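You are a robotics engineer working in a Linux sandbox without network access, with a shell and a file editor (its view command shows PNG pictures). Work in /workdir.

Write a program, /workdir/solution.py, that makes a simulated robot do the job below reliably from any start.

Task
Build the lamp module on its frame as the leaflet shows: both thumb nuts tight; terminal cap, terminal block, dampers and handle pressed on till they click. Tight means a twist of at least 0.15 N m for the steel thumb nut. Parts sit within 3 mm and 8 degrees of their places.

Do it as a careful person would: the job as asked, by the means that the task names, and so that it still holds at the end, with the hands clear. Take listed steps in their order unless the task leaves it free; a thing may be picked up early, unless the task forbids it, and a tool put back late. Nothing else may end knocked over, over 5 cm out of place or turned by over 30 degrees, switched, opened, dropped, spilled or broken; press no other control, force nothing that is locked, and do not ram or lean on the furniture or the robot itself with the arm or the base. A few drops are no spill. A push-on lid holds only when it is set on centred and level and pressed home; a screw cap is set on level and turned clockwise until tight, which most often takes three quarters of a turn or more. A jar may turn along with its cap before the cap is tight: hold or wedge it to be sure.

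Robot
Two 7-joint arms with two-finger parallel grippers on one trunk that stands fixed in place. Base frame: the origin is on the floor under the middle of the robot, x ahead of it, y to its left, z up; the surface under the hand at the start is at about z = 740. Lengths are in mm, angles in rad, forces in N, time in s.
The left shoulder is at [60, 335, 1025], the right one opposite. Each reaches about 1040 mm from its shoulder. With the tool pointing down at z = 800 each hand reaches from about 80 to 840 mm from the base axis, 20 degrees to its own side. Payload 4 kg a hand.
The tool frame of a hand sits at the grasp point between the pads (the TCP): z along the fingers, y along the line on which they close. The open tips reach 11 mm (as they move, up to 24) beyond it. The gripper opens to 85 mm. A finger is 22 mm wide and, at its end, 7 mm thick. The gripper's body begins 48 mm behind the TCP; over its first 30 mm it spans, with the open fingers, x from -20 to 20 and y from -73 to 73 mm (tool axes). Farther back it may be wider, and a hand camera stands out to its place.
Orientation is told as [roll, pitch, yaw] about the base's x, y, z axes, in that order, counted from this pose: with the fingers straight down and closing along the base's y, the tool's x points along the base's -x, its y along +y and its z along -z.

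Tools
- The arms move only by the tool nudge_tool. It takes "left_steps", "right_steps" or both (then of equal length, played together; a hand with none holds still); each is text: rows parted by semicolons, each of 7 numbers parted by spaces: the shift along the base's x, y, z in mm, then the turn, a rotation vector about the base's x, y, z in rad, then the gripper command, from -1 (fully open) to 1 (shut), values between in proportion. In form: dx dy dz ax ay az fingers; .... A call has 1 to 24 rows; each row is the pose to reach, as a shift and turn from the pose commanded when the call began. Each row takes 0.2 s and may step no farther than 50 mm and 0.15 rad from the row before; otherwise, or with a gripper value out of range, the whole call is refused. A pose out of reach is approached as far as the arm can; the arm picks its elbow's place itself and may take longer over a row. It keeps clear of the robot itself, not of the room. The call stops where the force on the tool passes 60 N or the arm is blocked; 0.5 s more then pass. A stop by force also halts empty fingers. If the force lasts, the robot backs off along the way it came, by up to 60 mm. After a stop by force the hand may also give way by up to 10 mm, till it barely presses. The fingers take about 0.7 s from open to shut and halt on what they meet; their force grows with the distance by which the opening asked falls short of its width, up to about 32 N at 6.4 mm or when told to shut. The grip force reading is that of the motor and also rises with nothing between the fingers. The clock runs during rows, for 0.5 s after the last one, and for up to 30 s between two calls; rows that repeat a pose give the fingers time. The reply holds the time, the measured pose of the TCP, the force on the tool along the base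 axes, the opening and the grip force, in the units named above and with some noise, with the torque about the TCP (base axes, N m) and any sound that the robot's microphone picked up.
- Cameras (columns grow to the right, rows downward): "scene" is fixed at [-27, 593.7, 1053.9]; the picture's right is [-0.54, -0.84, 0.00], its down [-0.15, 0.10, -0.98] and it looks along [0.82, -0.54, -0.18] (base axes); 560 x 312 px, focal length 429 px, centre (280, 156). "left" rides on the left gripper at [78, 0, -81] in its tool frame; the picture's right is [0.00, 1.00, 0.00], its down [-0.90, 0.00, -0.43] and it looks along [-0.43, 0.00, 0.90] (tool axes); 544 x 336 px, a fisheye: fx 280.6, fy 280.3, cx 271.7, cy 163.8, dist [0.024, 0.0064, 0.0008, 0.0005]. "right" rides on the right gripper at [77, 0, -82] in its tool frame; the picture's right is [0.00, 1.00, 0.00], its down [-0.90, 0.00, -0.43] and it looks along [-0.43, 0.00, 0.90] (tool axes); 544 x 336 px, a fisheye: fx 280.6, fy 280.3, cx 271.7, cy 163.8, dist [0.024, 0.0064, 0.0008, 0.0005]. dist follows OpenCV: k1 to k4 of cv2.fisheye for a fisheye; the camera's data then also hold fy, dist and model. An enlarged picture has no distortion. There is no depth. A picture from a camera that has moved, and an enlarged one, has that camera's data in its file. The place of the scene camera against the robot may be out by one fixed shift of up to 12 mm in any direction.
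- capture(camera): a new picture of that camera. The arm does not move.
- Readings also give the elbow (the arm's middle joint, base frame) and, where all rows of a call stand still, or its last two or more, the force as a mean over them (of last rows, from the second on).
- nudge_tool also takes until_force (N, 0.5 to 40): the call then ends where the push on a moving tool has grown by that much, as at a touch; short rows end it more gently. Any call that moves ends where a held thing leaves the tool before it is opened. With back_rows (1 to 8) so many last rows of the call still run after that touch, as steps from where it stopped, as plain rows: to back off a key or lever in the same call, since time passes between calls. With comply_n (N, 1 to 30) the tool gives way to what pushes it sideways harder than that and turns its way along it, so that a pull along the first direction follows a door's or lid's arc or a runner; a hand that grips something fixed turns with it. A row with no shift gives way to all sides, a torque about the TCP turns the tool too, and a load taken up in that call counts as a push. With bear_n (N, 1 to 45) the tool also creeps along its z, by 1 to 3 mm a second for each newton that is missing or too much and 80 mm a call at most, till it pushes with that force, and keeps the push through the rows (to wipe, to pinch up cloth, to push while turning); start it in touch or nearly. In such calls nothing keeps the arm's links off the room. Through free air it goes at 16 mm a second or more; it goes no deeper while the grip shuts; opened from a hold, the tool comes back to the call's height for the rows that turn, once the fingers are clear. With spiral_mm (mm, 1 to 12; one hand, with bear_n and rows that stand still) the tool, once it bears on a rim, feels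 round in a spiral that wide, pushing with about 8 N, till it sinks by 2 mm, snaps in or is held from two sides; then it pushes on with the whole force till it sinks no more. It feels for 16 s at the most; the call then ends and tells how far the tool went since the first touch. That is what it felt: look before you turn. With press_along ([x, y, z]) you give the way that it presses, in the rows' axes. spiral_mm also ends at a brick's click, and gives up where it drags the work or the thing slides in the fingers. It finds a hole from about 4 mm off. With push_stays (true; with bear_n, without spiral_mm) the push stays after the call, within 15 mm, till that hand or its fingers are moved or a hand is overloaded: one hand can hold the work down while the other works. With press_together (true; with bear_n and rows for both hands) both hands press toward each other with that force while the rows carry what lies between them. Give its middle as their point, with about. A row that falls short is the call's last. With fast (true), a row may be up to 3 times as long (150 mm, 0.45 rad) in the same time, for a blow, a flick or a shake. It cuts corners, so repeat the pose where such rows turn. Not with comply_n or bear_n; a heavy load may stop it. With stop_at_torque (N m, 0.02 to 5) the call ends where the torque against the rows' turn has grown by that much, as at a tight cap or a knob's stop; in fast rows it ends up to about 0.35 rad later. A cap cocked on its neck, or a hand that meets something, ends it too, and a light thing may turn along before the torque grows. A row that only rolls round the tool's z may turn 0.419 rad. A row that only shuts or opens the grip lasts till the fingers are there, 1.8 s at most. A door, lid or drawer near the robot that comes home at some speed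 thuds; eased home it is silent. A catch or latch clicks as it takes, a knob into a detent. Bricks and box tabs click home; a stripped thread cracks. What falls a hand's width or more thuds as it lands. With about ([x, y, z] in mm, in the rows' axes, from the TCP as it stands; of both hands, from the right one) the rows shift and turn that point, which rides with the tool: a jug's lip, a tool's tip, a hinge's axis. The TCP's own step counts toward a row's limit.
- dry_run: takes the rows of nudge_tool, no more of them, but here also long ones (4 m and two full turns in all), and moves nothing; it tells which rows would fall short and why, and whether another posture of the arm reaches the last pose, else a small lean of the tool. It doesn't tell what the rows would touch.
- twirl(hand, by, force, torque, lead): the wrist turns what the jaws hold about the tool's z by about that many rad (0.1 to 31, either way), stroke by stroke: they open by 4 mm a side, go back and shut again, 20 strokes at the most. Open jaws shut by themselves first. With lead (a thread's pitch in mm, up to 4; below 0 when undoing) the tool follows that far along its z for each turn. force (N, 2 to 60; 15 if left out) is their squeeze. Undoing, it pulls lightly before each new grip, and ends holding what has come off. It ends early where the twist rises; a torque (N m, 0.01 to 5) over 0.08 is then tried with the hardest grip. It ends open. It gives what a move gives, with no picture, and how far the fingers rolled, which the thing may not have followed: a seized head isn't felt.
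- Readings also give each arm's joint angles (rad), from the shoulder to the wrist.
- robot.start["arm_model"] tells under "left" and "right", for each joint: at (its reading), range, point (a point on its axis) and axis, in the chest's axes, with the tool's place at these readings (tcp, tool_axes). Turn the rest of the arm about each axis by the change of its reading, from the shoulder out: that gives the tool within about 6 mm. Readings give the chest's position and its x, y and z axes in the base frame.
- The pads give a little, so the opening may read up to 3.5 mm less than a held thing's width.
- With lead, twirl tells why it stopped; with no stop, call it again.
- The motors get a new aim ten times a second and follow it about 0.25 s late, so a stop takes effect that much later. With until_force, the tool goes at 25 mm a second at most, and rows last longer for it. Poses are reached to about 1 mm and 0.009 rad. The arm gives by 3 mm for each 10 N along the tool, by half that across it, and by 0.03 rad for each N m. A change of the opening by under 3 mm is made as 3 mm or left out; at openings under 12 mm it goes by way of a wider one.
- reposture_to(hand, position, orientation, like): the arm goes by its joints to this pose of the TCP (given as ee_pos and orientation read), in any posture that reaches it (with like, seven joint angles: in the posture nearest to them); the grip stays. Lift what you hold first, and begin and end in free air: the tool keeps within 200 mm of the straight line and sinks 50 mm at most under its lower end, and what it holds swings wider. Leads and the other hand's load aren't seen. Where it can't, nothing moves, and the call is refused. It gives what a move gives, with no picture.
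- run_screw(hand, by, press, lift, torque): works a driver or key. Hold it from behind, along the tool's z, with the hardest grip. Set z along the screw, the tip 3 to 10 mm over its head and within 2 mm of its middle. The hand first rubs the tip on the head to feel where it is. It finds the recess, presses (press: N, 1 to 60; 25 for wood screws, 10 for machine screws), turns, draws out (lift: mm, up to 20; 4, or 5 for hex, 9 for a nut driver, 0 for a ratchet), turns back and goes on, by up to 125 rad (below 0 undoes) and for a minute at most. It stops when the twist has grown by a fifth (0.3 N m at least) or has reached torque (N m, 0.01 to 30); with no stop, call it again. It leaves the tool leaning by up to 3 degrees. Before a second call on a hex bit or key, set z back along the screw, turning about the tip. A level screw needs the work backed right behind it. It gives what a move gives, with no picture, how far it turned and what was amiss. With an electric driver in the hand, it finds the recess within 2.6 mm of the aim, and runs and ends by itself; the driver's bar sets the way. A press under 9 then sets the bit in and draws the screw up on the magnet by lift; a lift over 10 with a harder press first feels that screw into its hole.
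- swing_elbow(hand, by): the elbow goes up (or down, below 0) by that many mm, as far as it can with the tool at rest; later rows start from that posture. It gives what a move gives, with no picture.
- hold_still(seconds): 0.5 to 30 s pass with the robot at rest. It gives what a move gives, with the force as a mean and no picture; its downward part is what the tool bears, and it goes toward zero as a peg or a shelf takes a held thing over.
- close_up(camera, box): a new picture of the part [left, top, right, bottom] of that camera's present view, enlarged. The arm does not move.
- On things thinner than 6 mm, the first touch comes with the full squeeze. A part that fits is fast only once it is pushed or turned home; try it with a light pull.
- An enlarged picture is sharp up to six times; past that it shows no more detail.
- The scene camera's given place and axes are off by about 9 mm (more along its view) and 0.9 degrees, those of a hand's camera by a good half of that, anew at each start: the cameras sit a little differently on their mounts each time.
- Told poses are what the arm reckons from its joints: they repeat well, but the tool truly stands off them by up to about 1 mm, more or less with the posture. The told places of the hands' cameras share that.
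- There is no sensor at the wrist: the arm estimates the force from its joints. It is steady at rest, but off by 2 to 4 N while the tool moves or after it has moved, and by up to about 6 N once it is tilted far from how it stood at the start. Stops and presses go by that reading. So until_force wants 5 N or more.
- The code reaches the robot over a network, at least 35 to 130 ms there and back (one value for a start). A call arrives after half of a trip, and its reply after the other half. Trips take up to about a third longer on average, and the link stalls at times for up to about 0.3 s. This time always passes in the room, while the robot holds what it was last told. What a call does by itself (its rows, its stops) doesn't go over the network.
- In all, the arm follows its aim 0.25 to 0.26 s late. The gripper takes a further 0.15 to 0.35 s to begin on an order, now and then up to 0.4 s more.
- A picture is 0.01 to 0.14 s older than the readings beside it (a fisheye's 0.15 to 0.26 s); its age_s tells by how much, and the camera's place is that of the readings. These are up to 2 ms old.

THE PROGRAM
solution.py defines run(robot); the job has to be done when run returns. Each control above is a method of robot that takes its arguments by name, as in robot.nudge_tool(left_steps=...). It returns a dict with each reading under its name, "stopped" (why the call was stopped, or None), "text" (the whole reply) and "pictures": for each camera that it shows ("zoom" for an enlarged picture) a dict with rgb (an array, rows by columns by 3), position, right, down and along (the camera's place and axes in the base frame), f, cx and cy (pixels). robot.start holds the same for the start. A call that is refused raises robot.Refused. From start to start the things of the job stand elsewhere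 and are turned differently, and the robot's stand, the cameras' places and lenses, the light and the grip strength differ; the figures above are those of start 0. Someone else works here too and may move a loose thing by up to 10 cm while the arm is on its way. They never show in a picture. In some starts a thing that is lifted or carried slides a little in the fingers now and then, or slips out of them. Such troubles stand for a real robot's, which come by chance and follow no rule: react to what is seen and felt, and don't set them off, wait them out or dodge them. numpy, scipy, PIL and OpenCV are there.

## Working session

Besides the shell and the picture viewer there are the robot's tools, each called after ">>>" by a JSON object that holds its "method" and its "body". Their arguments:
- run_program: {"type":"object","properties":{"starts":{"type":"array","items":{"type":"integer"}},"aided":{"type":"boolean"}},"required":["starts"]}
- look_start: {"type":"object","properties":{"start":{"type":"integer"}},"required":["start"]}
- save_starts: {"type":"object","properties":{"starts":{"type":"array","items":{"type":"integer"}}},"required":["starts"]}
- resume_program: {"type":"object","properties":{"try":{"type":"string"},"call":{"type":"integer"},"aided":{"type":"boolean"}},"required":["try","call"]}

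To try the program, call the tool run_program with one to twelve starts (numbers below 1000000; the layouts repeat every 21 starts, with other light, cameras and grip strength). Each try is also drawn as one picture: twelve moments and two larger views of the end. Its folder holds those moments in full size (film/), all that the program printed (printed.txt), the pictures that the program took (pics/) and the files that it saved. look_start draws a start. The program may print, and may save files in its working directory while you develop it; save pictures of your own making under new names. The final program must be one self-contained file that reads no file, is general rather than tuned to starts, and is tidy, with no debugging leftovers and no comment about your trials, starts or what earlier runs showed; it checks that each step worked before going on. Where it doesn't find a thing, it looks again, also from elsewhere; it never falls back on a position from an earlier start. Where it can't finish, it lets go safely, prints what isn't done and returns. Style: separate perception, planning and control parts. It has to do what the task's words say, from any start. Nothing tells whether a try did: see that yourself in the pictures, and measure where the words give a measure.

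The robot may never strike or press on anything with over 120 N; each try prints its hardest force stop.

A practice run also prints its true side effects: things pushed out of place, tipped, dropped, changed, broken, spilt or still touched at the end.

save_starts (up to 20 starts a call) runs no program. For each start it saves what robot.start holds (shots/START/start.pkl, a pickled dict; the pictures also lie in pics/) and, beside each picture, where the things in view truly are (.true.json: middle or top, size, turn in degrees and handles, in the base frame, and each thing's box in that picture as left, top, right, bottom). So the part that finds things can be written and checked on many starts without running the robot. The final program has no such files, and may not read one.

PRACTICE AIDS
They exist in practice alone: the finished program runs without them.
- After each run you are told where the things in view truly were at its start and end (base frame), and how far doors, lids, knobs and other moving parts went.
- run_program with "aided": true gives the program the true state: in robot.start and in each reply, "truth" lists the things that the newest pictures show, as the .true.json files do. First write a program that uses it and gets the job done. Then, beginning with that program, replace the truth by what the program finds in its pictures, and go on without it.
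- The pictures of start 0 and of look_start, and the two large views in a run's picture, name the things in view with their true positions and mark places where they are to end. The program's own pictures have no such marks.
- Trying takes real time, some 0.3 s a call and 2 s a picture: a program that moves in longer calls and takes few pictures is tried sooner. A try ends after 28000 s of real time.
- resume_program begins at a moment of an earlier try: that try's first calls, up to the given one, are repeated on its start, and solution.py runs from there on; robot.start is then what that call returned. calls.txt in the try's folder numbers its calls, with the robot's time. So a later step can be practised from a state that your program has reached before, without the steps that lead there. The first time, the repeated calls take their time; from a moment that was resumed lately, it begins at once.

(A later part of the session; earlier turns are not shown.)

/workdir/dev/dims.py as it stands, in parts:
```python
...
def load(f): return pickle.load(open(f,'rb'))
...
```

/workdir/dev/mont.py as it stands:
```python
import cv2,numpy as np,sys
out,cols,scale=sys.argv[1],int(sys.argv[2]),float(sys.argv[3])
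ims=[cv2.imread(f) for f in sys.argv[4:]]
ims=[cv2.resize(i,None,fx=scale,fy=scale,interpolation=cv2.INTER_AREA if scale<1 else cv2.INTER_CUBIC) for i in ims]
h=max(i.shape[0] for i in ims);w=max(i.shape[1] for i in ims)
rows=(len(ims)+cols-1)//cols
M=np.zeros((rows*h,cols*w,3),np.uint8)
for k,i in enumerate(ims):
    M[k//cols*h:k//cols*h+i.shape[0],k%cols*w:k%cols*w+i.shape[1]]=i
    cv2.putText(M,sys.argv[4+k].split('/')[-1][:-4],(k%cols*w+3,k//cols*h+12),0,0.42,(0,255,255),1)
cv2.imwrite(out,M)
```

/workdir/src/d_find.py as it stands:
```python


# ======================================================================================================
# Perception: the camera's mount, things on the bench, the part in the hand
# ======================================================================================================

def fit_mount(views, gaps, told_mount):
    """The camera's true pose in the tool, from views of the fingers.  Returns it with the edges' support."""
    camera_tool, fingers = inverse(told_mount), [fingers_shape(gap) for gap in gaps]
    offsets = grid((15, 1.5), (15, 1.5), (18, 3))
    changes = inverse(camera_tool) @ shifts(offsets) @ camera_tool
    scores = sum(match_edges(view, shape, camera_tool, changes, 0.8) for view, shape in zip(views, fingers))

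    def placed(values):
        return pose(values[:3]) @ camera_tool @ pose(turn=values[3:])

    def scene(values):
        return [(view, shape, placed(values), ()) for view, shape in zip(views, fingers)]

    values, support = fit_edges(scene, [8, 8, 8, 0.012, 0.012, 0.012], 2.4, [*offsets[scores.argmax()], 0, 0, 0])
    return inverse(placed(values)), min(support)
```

View /workdir/start0/pics/000_scene.png

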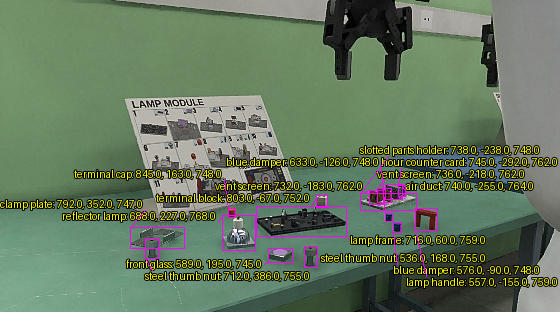

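```bash
cd /workdir && ls runs/005_start18 | head -100; ls runs/005_start18/pics | head; ls runs/003_start0 runs/004_start0 runs/002_start0 | head -100; cat dev/t1.py; cat runs/008_start18/calls.txt | head; ls shots/0 shots/0/pics
```

```text
block_0_zoom.pkl
block_0_zoom.png
block_1_zoom.pkl
block_1_zoom.png
block_2_zoom.pkl
block_2_zoom.png
block_3_zoom.pkl
block_3_zoom.png
calls.txt
cap_0_zoom.pkl
cap_0_zoom.png
cap_1_zoom.pkl
cap_1_zoom.png
cap_2_zoom.pkl
cap_2_zoom.png
cap_3_zoom.pkl
cap_3_zoom.png
card_0_zoom.pkl
card_0_zoom.png
card_1_zoom.pkl
card_1_zoom.png
card_2_zoom.pkl
card_2_zoom.png
card_3_zoom.pkl
card_3_zoom.png
damper_0_zoom.pkl
damper_0_zoom.png
damper_1_zoom.pkl
damper_1_zoom.png
damper_2_zoom.pkl
damper_2_zoom.png
damper_3_zoom.pkl
damper_3_zoom.png
duct_0_zoom.pkl
duct_0_zoom.png
duct_1_zoom.pkl
duct_1_zoom.png
duct_2_zoom.pkl
duct_2_zoom.png
duct_3_zoom.pkl
duct_3_zoom.png
f0_0_zoom.pkl
f0_0_zoom.png
f0_1_zoom.pkl
f0_1_zoom.png
f0_2_zoom.pkl
f0_2_zoom.png
f1_0_zoom.pkl
f1_0_zoom.png
f1_1_zoom.pkl
f1_1_zoom.png
f1_2_zoom.pkl
f1_2_zoom.png
f2_0_zoom.pkl
f2_0_zoom.png
f2_1_zoom.pkl
f2_1_zoom.png
f2_2_zoom.pkl
f2_2_zoom.png
f3_0_zoom.pkl
f3_0_zoom.png
f3_1_zoom.pkl
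f3_1_zoom.png
f3_2_zoom.pkl
f3_2_zoom.png
f4_0_zoom.pkl
f4_0_zoom.png
f4_1_zoom.pkl
f4_1_zoom.png
f4_2_zoom.pkl
f4_2_zoom.png
f5_0_zoom.pkl
f5_0_zoom.png
f5_1_zoom.pkl
f5_1_zoom.png
f5_2_zoom.pkl
f5_2_zoom.png
f6_0_zoom.pkl
f6_0_zoom.png
f6_1_zoom.pkl
f6_1_zoom.png
f6_2_zoom.pkl
f6_2_zoom.png
f7_0_zoom.pkl
f7_0_zoom.png
f7_1_zoom.pkl
f7_1_zoom.png
f7_2_zoom.pkl
f7_2_zoom.png
f8_0_zoom.pkl
f8_0_zoom.png
f8_1_zoom.pkl
f8_1_zoom.png
f8_2_zoom.pkl
f8_2_zoom.png
f9_0_zoom.pkl
f9_0_zoom.png
f9_1_zoom.pkl
f9_1_zoom.png
f9_2_zoom.pkl
000_left.json
000_left.png
000_right.json
000_right.png
000_scene.json
000_scene.png
003_zoom.json
003_zoom.png
004_zoom.json
004_zoom.png
runs/002_start0:
calls.txt
film
film.png
frame_zoom.png
framel_zoom.png
leaf_zoom.png
leafa_zoom.png
leafb_zoom.png
leafc_zoom.png
leafd_zoom.png
pics
printed.txt
solution.py

runs/003_start0:
b_left.pkl
b_left.png
calls.txt
film
film.png
pics
printed.txt
solution.py
z00_zoom.pkl
z00_zoom.png
z01_zoom.pkl
z01_zoom.png
z02_zoom.pkl
z02_zoom.png
z03_zoom.pkl
z03_zoom.png
z04_zoom.pkl
z04_zoom.png
z05_zoom.pkl
z05_zoom.png
z06_zoom.pkl
z06_zoom.png
z07_zoom.pkl
z07_zoom.png
z08_zoom.pkl
z08_zoom.png
z09_zoom.pkl
z09_zoom.png
z10_zoom.pkl
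z10_zoom.png
z11_zoom.pkl
z11_zoom.png

runs/004_start0:
b_left.pkl
b_left.png
c_left.pkl
c_left.png
calls.txt
f0_0_zoom.pkl
f0_0_zoom.png
f0_1_zoom.pkl
f0_1_zoom.png
f0_2_zoom.pkl
f0_2_zoom.png
f0_left.pkl
f0_left.png
f1_0_zoom.pkl
f1_0_zoom.png
f1_1_zoom.pkl
f1_1_zoom.png
f1_2_zoom.pkl
f1_2_zoom.png
f1_left.pkl
f1_left.png
f2_0_zoom.pkl
f2_0_zoom.png
f2_1_zoom.pkl
f2_1_zoom.png
f2_2_zoom.pkl
f2_2_zoom.png
f2_left.pkl
f2_left.png
f3_0_zoom.pkl
f3_0_zoom.png
f3_1_zoom.pkl
f3_1_zoom.png
f3_2_zoom.pkl
f3_2_zoom.png
f3_left.pkl
f3_left.png
f4_0_zoom.pkl
f4_0_zoom.png
f4_1_zoom.pkl
f4_1_zoom.png
f4_2_zoom.pkl
f4_2_zoom.png
f4_left.pkl
f4_left.png
f5_0_zoom.pkl
f5_0_zoom.png
f5_1_zoom.pkl
f5_1_zoom.png
f5_2_zoom.pkl
exec(open('/workdir/dev/dims.py').read()); exec(open('/workdir/src/b_models.py').read()); exec(open('/workdir/src/d_find.py').read())
M=load('/tmp/mounts18b.pkl')
for h in('left','right'):
  pics=[load(f'runs/006_start18/{h}_g{g:+.1f}.pkl') for g in(-1,-.5,0,.3,.6,.8,1)]
  mt=[]
  for p in pics:
    tool=np.eye(4);tool[:3,:3]=p['R']@np.diag([-1,1,-1]);tool[:3,3]=p['p']; mt.append(inverse(tool)@View(p).told)
  m0=pose(np.mean([m[:3,3] for m in mt],0),np.mean([turn_of(m) for m in mt],0))
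  for ks in((4,),(3,),(1,),(1,4),(0,3),(1,3,5)):
    t=time.time(); m,s=fit_mount([View(pics[k]) for k in ks],[pics[k]['gap'] for k in ks],m0)
    e=m@inverse(m0@M[h]); print(h,ks,round(s,2),apply(e,[0,0,20]).round(2),(turn_of(e)*1000).round(1),round(time.time()-t,2))
1 2.9 s nudge_tool
2 4.3 s nudge_tool
3 5.9 s nudge_tool
4 7.5 s nudge_tool
5 9.1 s nudge_tool
6 10.7 s nudge_tool
7 12.3 s nudge_tool
8 13.8 s nudge_tool
9 15.4 s nudge_tool
10 17.0 s nudge_tool
shots/0:
pics
start.pkl

shots/0/pics:
000_left.json
000_left.png
000_left.true.json
000_right.json
000_right.png
000_right.true.json
000_scene.json
000_scene.png
000_scene.true.json
```

```bash
cd /workdir && python3 dev/mont.py /tmp/m.png 2 1.4 runs/002_start0/leafa_zoom.png runs/002_start0/leafb_zoom.png runs/002_start0/leafc_zoom.png runs/002_start0/leafd_zoom.png; ls runs/005_start18/*.png | sed 's/.*\///' | tr '\n' ' '; python3 dev/mont.py /tmp/m2.png 4 0.7 runs/005_start18/{glass,lamp,plate,nut,cap,duct,block,card,damper,handle,screen}_0_zoom.png runs/005_start18/f0_1_zoom.png
```

```text
block_0_zoom.png block_1_zoom.png block_2_zoom.png block_3_zoom.png cap_0_zoom.png cap_1_zoom.png cap_2_zoom.png cap_3_zoom.png card_0_zoom.png card_1_zoom.png card_2_zoom.png card_3_zoom.png damper_0_zoom.png damper_1_zoom.png damper_2_zoom.png damper_3_zoom.png duct_0_zoom.png duct_1_zoom.png duct_2_zoom.png duct_3_zoom.png f0_0_zoom.png f0_1_zoom.png f0_2_zoom.png f1_0_zoom.png f1_1_zoom.png f1_2_zoom.png f2_0_zoom.png f2_1_zoom.png f2_2_zoom.png f3_0_zoom.png f3_1_zoom.png f3_2_zoom.png f4_0_zoom.png f4_1_zoom.png f4_2_zoom.png f5_0_zoom.png f5_1_zoom.png f5_2_zoom.png f6_0_zoom.png f6_1_zoom.png f6_2_zoom.png f7_0_zoom.png f7_1_zoom.png f7_2_zoom.png f8_0_zoom.png f8_1_zoom.png f8_2_zoom.png f9_0_zoom.png f9_1_zoom.png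 f9_2_zoom.png film.png glass_0_zoom.png glass_1_zoom.png glass_2_zoom.png glass_3_zoom.png handle_0_zoom.png handle_1_zoom.png handle_2_zoom.png handle_3_zoom.png lamp_0_zoom.png lamp_1_zoom.png lamp_2_zoom.png lamp_3_zoom.png nut_0_zoom.png nut_1_zoom.png nut_2_zoom.png nut_3_zoom.png plate_0_zoom.png plate_1_zoom.png plate_2_zoom.png plate_3_zoom.png screen_0_zoom.png screen_1_zoom.png screen_2_zoom.png screen_3_zoom.png 
```

View /tmp/m.png

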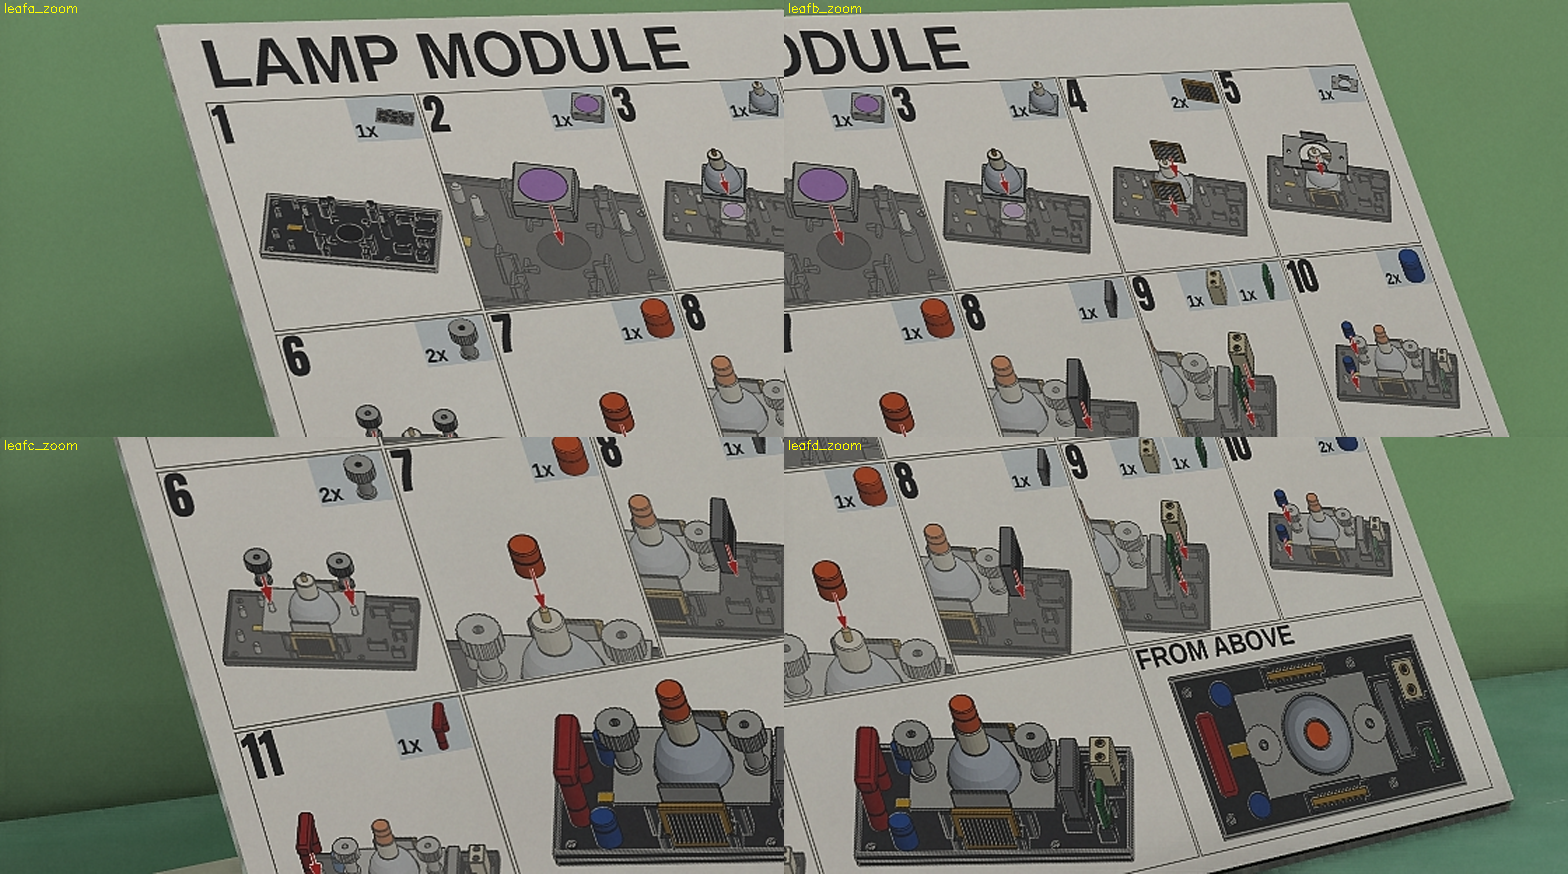

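View /tmp/m2.png

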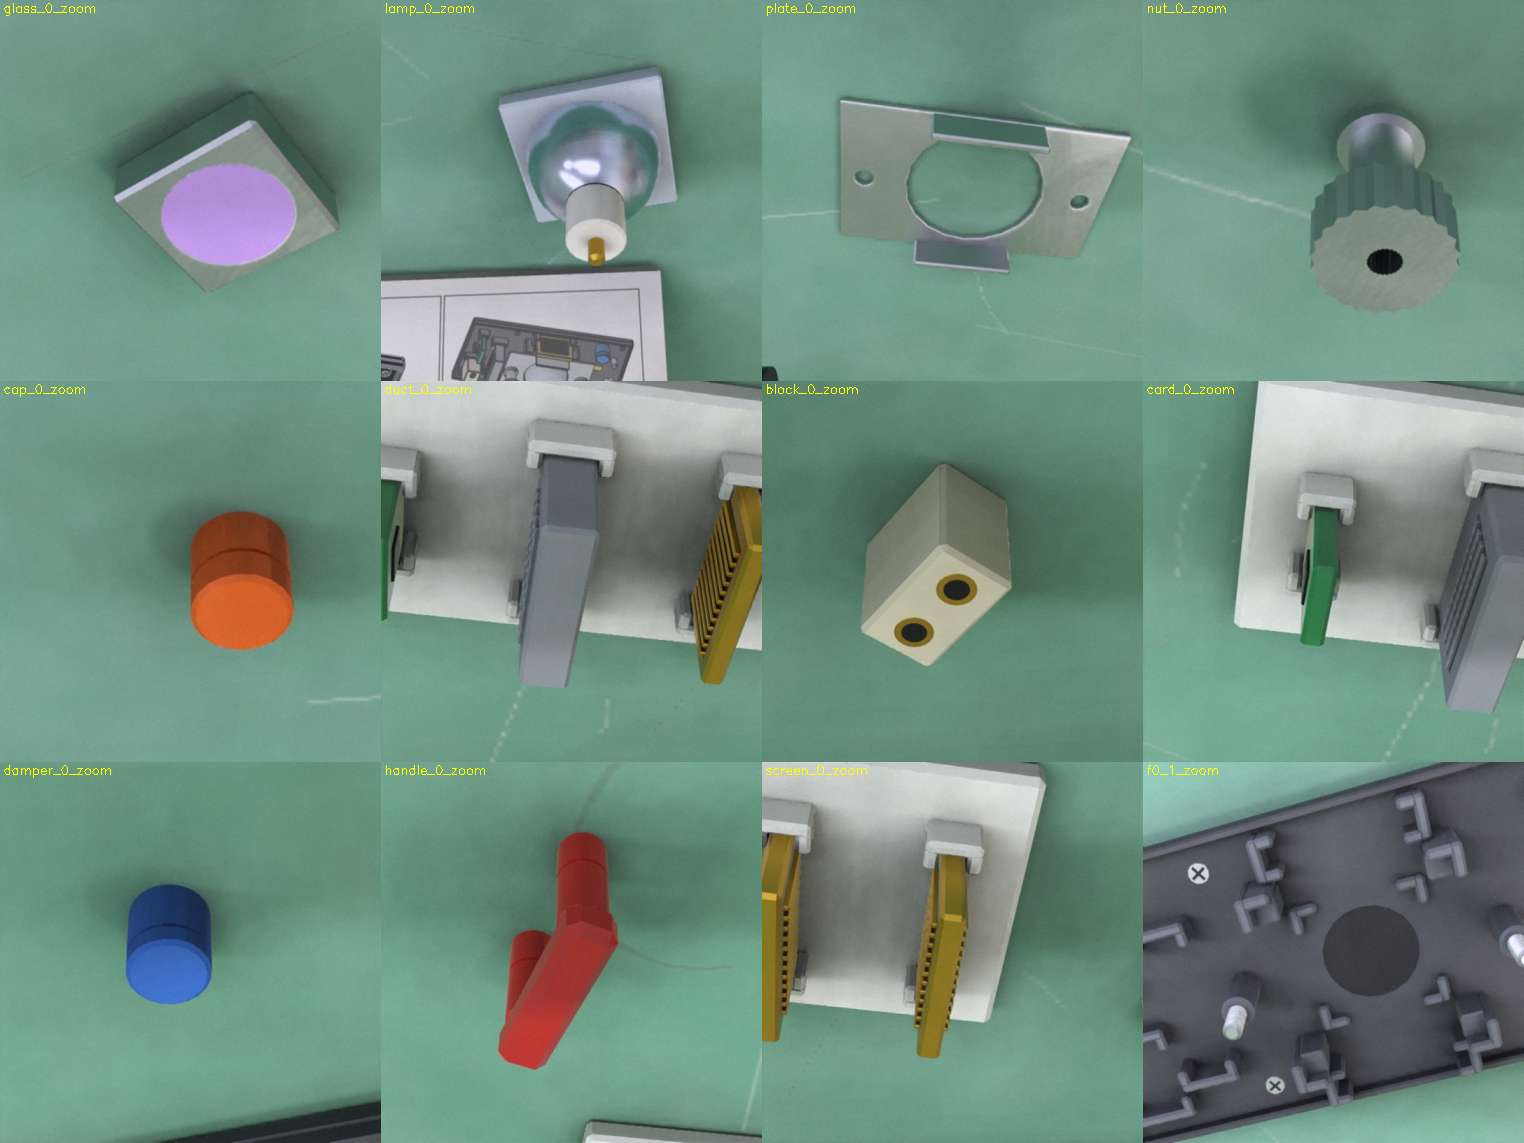

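```bash
cd /workdir && python3 -c "
import pickle,numpy as np
for n in (0,5,14):
    s=pickle.load(open(f'shots/{n}/start.pkl','rb'))
    print([k for k in s]) if n==0 else 0
    print(s['chest position'],s['left_ee_pos'],s['left_orientation'],s['right_ee_pos'],s['right_orientation'])
    print({k:v for k,v in s['pictures']['left'].items() if k!='rgb'})
    print({k:v for k,v in s['pictures']['scene'].items() if k!='rgb'})
s=pickle.load(open(f'shots/0/start.pkl','rb'))
for h in('left','right'):
    print(s['arm_model'][h])
print(s['text'])
"; cat runs/006_start18/pics/003_zoom.json 2>/dev/null || ls runs/006_start18/pics | head
```

```text
['stopped', 'text', 't', 'left_ee_pos', 'left_orientation', 'left_ft_force', 'left_ft_torque', 'left_finger_gap', 'left_grip_force', 'left_joint angles', 'left_elbow', 'right_ee_pos', 'right_orientation', 'right_ft_force', 'right_ft_torque', 'right_finger_gap', 'right_grip_force', 'right_joint angles', 'right_elbow', 'chest position', 'chest axes', 'pictures', 'arm_model']
[-0.0, 0.1, 1024.8] [434.8, 149.2, 1063.3] [0.0, 0.0, 0.0] [495.9, -304.1, 1051.4] [0.0, -0.002, -0.002]
{'position': array([ 356.7,  148.4, 1143.7]), 'right': array([-9.e-04,  1.e+00, -6.e-04]), 'down': array([0.9033, 0.0011, 0.429 ]), 'along': array([ 4.290e-01, -2.000e-04, -9.033e-01]), 'f': 280.6, 'cx': 271.7, 'cy': 163.8, 'fy': 280.3, 'dist': array([0.024 , 0.0064, 0.0008, 0.0005]), 'model': 'fisheye', 'age_s': 0.199}
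{'position': array([ -27. ,  593.7, 1053.9]), 'right': array([-0.5447, -0.8386,  0.    ]), 'down': array([-0.1517,  0.0985, -0.9835]), 'along': array([ 0.8248, -0.5357, -0.1809]), 'f': 428.6, 'cx': 280.0, 'cy': 156.0, 'age_s': 0.122}
[-0.1, -0.0, 1024.8] [491.6, 232.8, 1046.6] [0.0, 0.0, 0.0] [494.1, -227.4, 983.2] [0.002, 0.0, -0.002]
{'position': array([ 414.4,  231.9, 1127.6]), 'right': array([ 1.2e-03,  1.0e+00, -7.0e-04]), 'down': array([ 9.025e-01, -8.000e-04,  4.309e-01]), 'along': array([ 0.4309, -0.0012, -0.9025]), 'f': 280.6, 'cx': 271.7, 'cy': 163.8, 'fy': 280.3, 'dist': array([0.024 , 0.0064, 0.0008, 0.0005]), 'model': 'fisheye', 'age_s': 0.219}
{'position': array([ 149.7,  712.8, 1215.8]), 'right': array([-0.8091, -0.5877,  0.    ]), 'down': array([-0.2508,  0.3452, -0.9044]), 'along': array([ 0.5315, -0.7317, -0.4267]), 'f': 428.6, 'cx': 280.0, 'cy': 156.0, 'age_s': 0.094}
[-0.0, -0.1, 1024.7] [440.7, 130.3, 1080.9] [0.0, 0.002, 0.0] [297.3, -584.2, 1067.0] [-0.002, 0.002, -0.002]
{'position': array([ 364.1,  129.7, 1162.1]), 'right': array([1.1e-03, 1.0e+00, 9.0e-04]), 'down': array([ 0.9033, -0.0014,  0.4289]), 'along': array([ 4.289e-01,  3.000e-04, -9.033e-01]), 'f': 280.6, 'cx': 271.7, 'cy': 163.8, 'fy': 280.3, 'dist': array([0.024 , 0.0064, 0.0008, 0.0005]), 'model': 'fisheye', 'age_s': 0.186}
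{'position': array([ 605.3,  873.8, 1298.9]), 'right': array([-0.9925, -0.1226,  0.    ]), 'down': array([-0.0625,  0.5058, -0.8604]), 'along': array([ 0.1055, -0.8539, -0.5097]), 'f': 392.5, 'cx': 280.0, 'cy': 156.0, 'age_s': 0.022}
{'at': [-0.01065, 0.32097, -0.636, 1.48423, 0.19111, 1.3994, 2.50786], 'range': [[-3.05433, 3.05433], [-2.19911, 2.19911], [-3.05433, 3.05433], [0.03491, 2.53073], [-3.05433, 3.05433], [-2.04204, 2.04204], [-3.05433, 3.05433]], 'point': [[60.0, 330.0, -128.4], [59.9, 335.4, 0.0], [126.2, 342.5, 199.6], [189.1, 338.0, 400.5], [351.0, 211.3, 366.1], [435.1, 149.3, 348.0], [434.9, 149.2, 180.5]], 'axis': [[0.0, 0.0, -1.0], [-0.0107, 0.9999, 0.0], [0.3155, 0.0034, 0.9489], [0.555, 0.8105, -0.1874], [0.7941, -0.5833, -0.1708], [0.592, 0.806, -0.0002], [-0.0004, 0.0, -1.0]], 'slides': [False, False, False, False, False, False, False], 'tcp': [434.8, 149.2, 38.5], 'tool_axes': [[-1.0, -0.0002, 0.0004], [-0.0002, 1.0, 0.0], [-0.0004, 0.0, -1.0]]}
{'at': [-0.64333, 0.55693, -1.1856, 1.44059, 0.51417, 1.48301, 2.60962], 'range': [[-3.05433, 3.05433], [-2.19911, 2.19911], [-3.05433, 3.05433], [0.03491, 2.53073], [-3.05433, 3.05433], [-2.04204, 2.04204], [-3.05433, 3.05433]], 'point': [[60.0, -330.0, -128.4], [56.8, -334.3, 0.0], [141.9, -406.1, 178.6], [228.4, -467.9, 360.3], [404.9, -357.9, 345.3], [495.8, -304.3, 336.1], [495.8, -304.1, 168.7]], 'axis': [[0.0, 0.0, 1.0], [0.5998, 0.8001, 0.0], [-0.423, 0.3171, -0.8488], [-0.404, 0.7725, 0.4899], [-0.8592, -0.5043, 0.0867], [-0.5062, 0.8624, -0.0001], [-0.0009, -0.0004, 1.0]], 'slides': [False, False, False, False, False, False, False], 'tcp': [496.0, -304.0, 26.6], 'tool_axes': [[-1.0, 0.0012, -0.0009], [0.0012, 1.0, 0.0004], [0.0009, 0.0004, -1.0]]}
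t: 0.0
left_ee_pos: [434.8, 149.2, 1063.3]
left_orientation: [0.0, 0.0, 0.0]
left_ft_force: [0.0, 0.0, 0.0]
left_ft_torque: [0.0, 0.0, 0.0]
left_finger_gap: 85.2
left_grip_force: 0.1
left_joint angles: [-0.01, 0.321, -0.635, 1.484, 0.192, 1.4, 2.508]
left_elbow: [189.1, 338.0, 1425.1]
right_ee_pos: [495.9, -304.1, 1051.4]
right_orientation: [0.0, -0.002, -0.002]
right_ft_force: [0.0, 0.0, 0.0]
right_ft_torque: [0.0, 0.0, 0.0]
right_finger_gap: 85.2
right_grip_force: 0.1
right_joint angles: [-0.644, 0.557, -1.185, 1.44, 0.515, 1.484, 2.609]
right_elbow: [227.9, -467.9, 1385.0]
chest position: [-0.0, 0.1, 1024.8]
chest axes: [[1.0, 0.0, 0.0], [0.0, 1.0, 0.0], [0.0, 0.0, 1.0]]
000_left.json
000_left.png
000_right.json
000_right.png
000_scene.json
000_scene.png
005_zoom.json
005_zoom.png
008_zoom.json
008_zoom.png
```

```bash
cd /workdir && python3 dev/mont.py /tmp/m.png 4 0.72 $(for n in $(seq 0 19); do echo shots/$n/pics/000_scene.png; done); ls -la shots/3/pics
```

```text
total 840
drwxr-xr-x 2 agent agent   4096 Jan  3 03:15 .
drwxr-xr-x 3 agent agent   4096 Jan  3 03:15 ..
-rw-r--r-- 1 agent agent    269 Jan  1  1970 000_left.json
-rw-r--r-- 1 agent agent 288585 Jan  1  1970 000_left.png
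-rw-r--r-- 1 agent agent   2761 Jan  1  1970 000_left.true.json
-rw-r--r-- 1 agent agent    269 Jan  1  1970 000_right.json
-rw-r--r-- 1 agent agent 240549 Jan  1  1970 000_right.png
-rw-r--r-- 1 agent agent   2776 Jan  1  1970 000_right.true.json
-rw-r--r-- 1 agent agent    196 Jan  1  1970 000_scene.json
-rw-r--r-- 1 agent agent 290877 Jan  1  1970 000_scene.png
-rw-r--r-- 1 agent agent   2747 Jan  1  1970 000_scene.true.json
```

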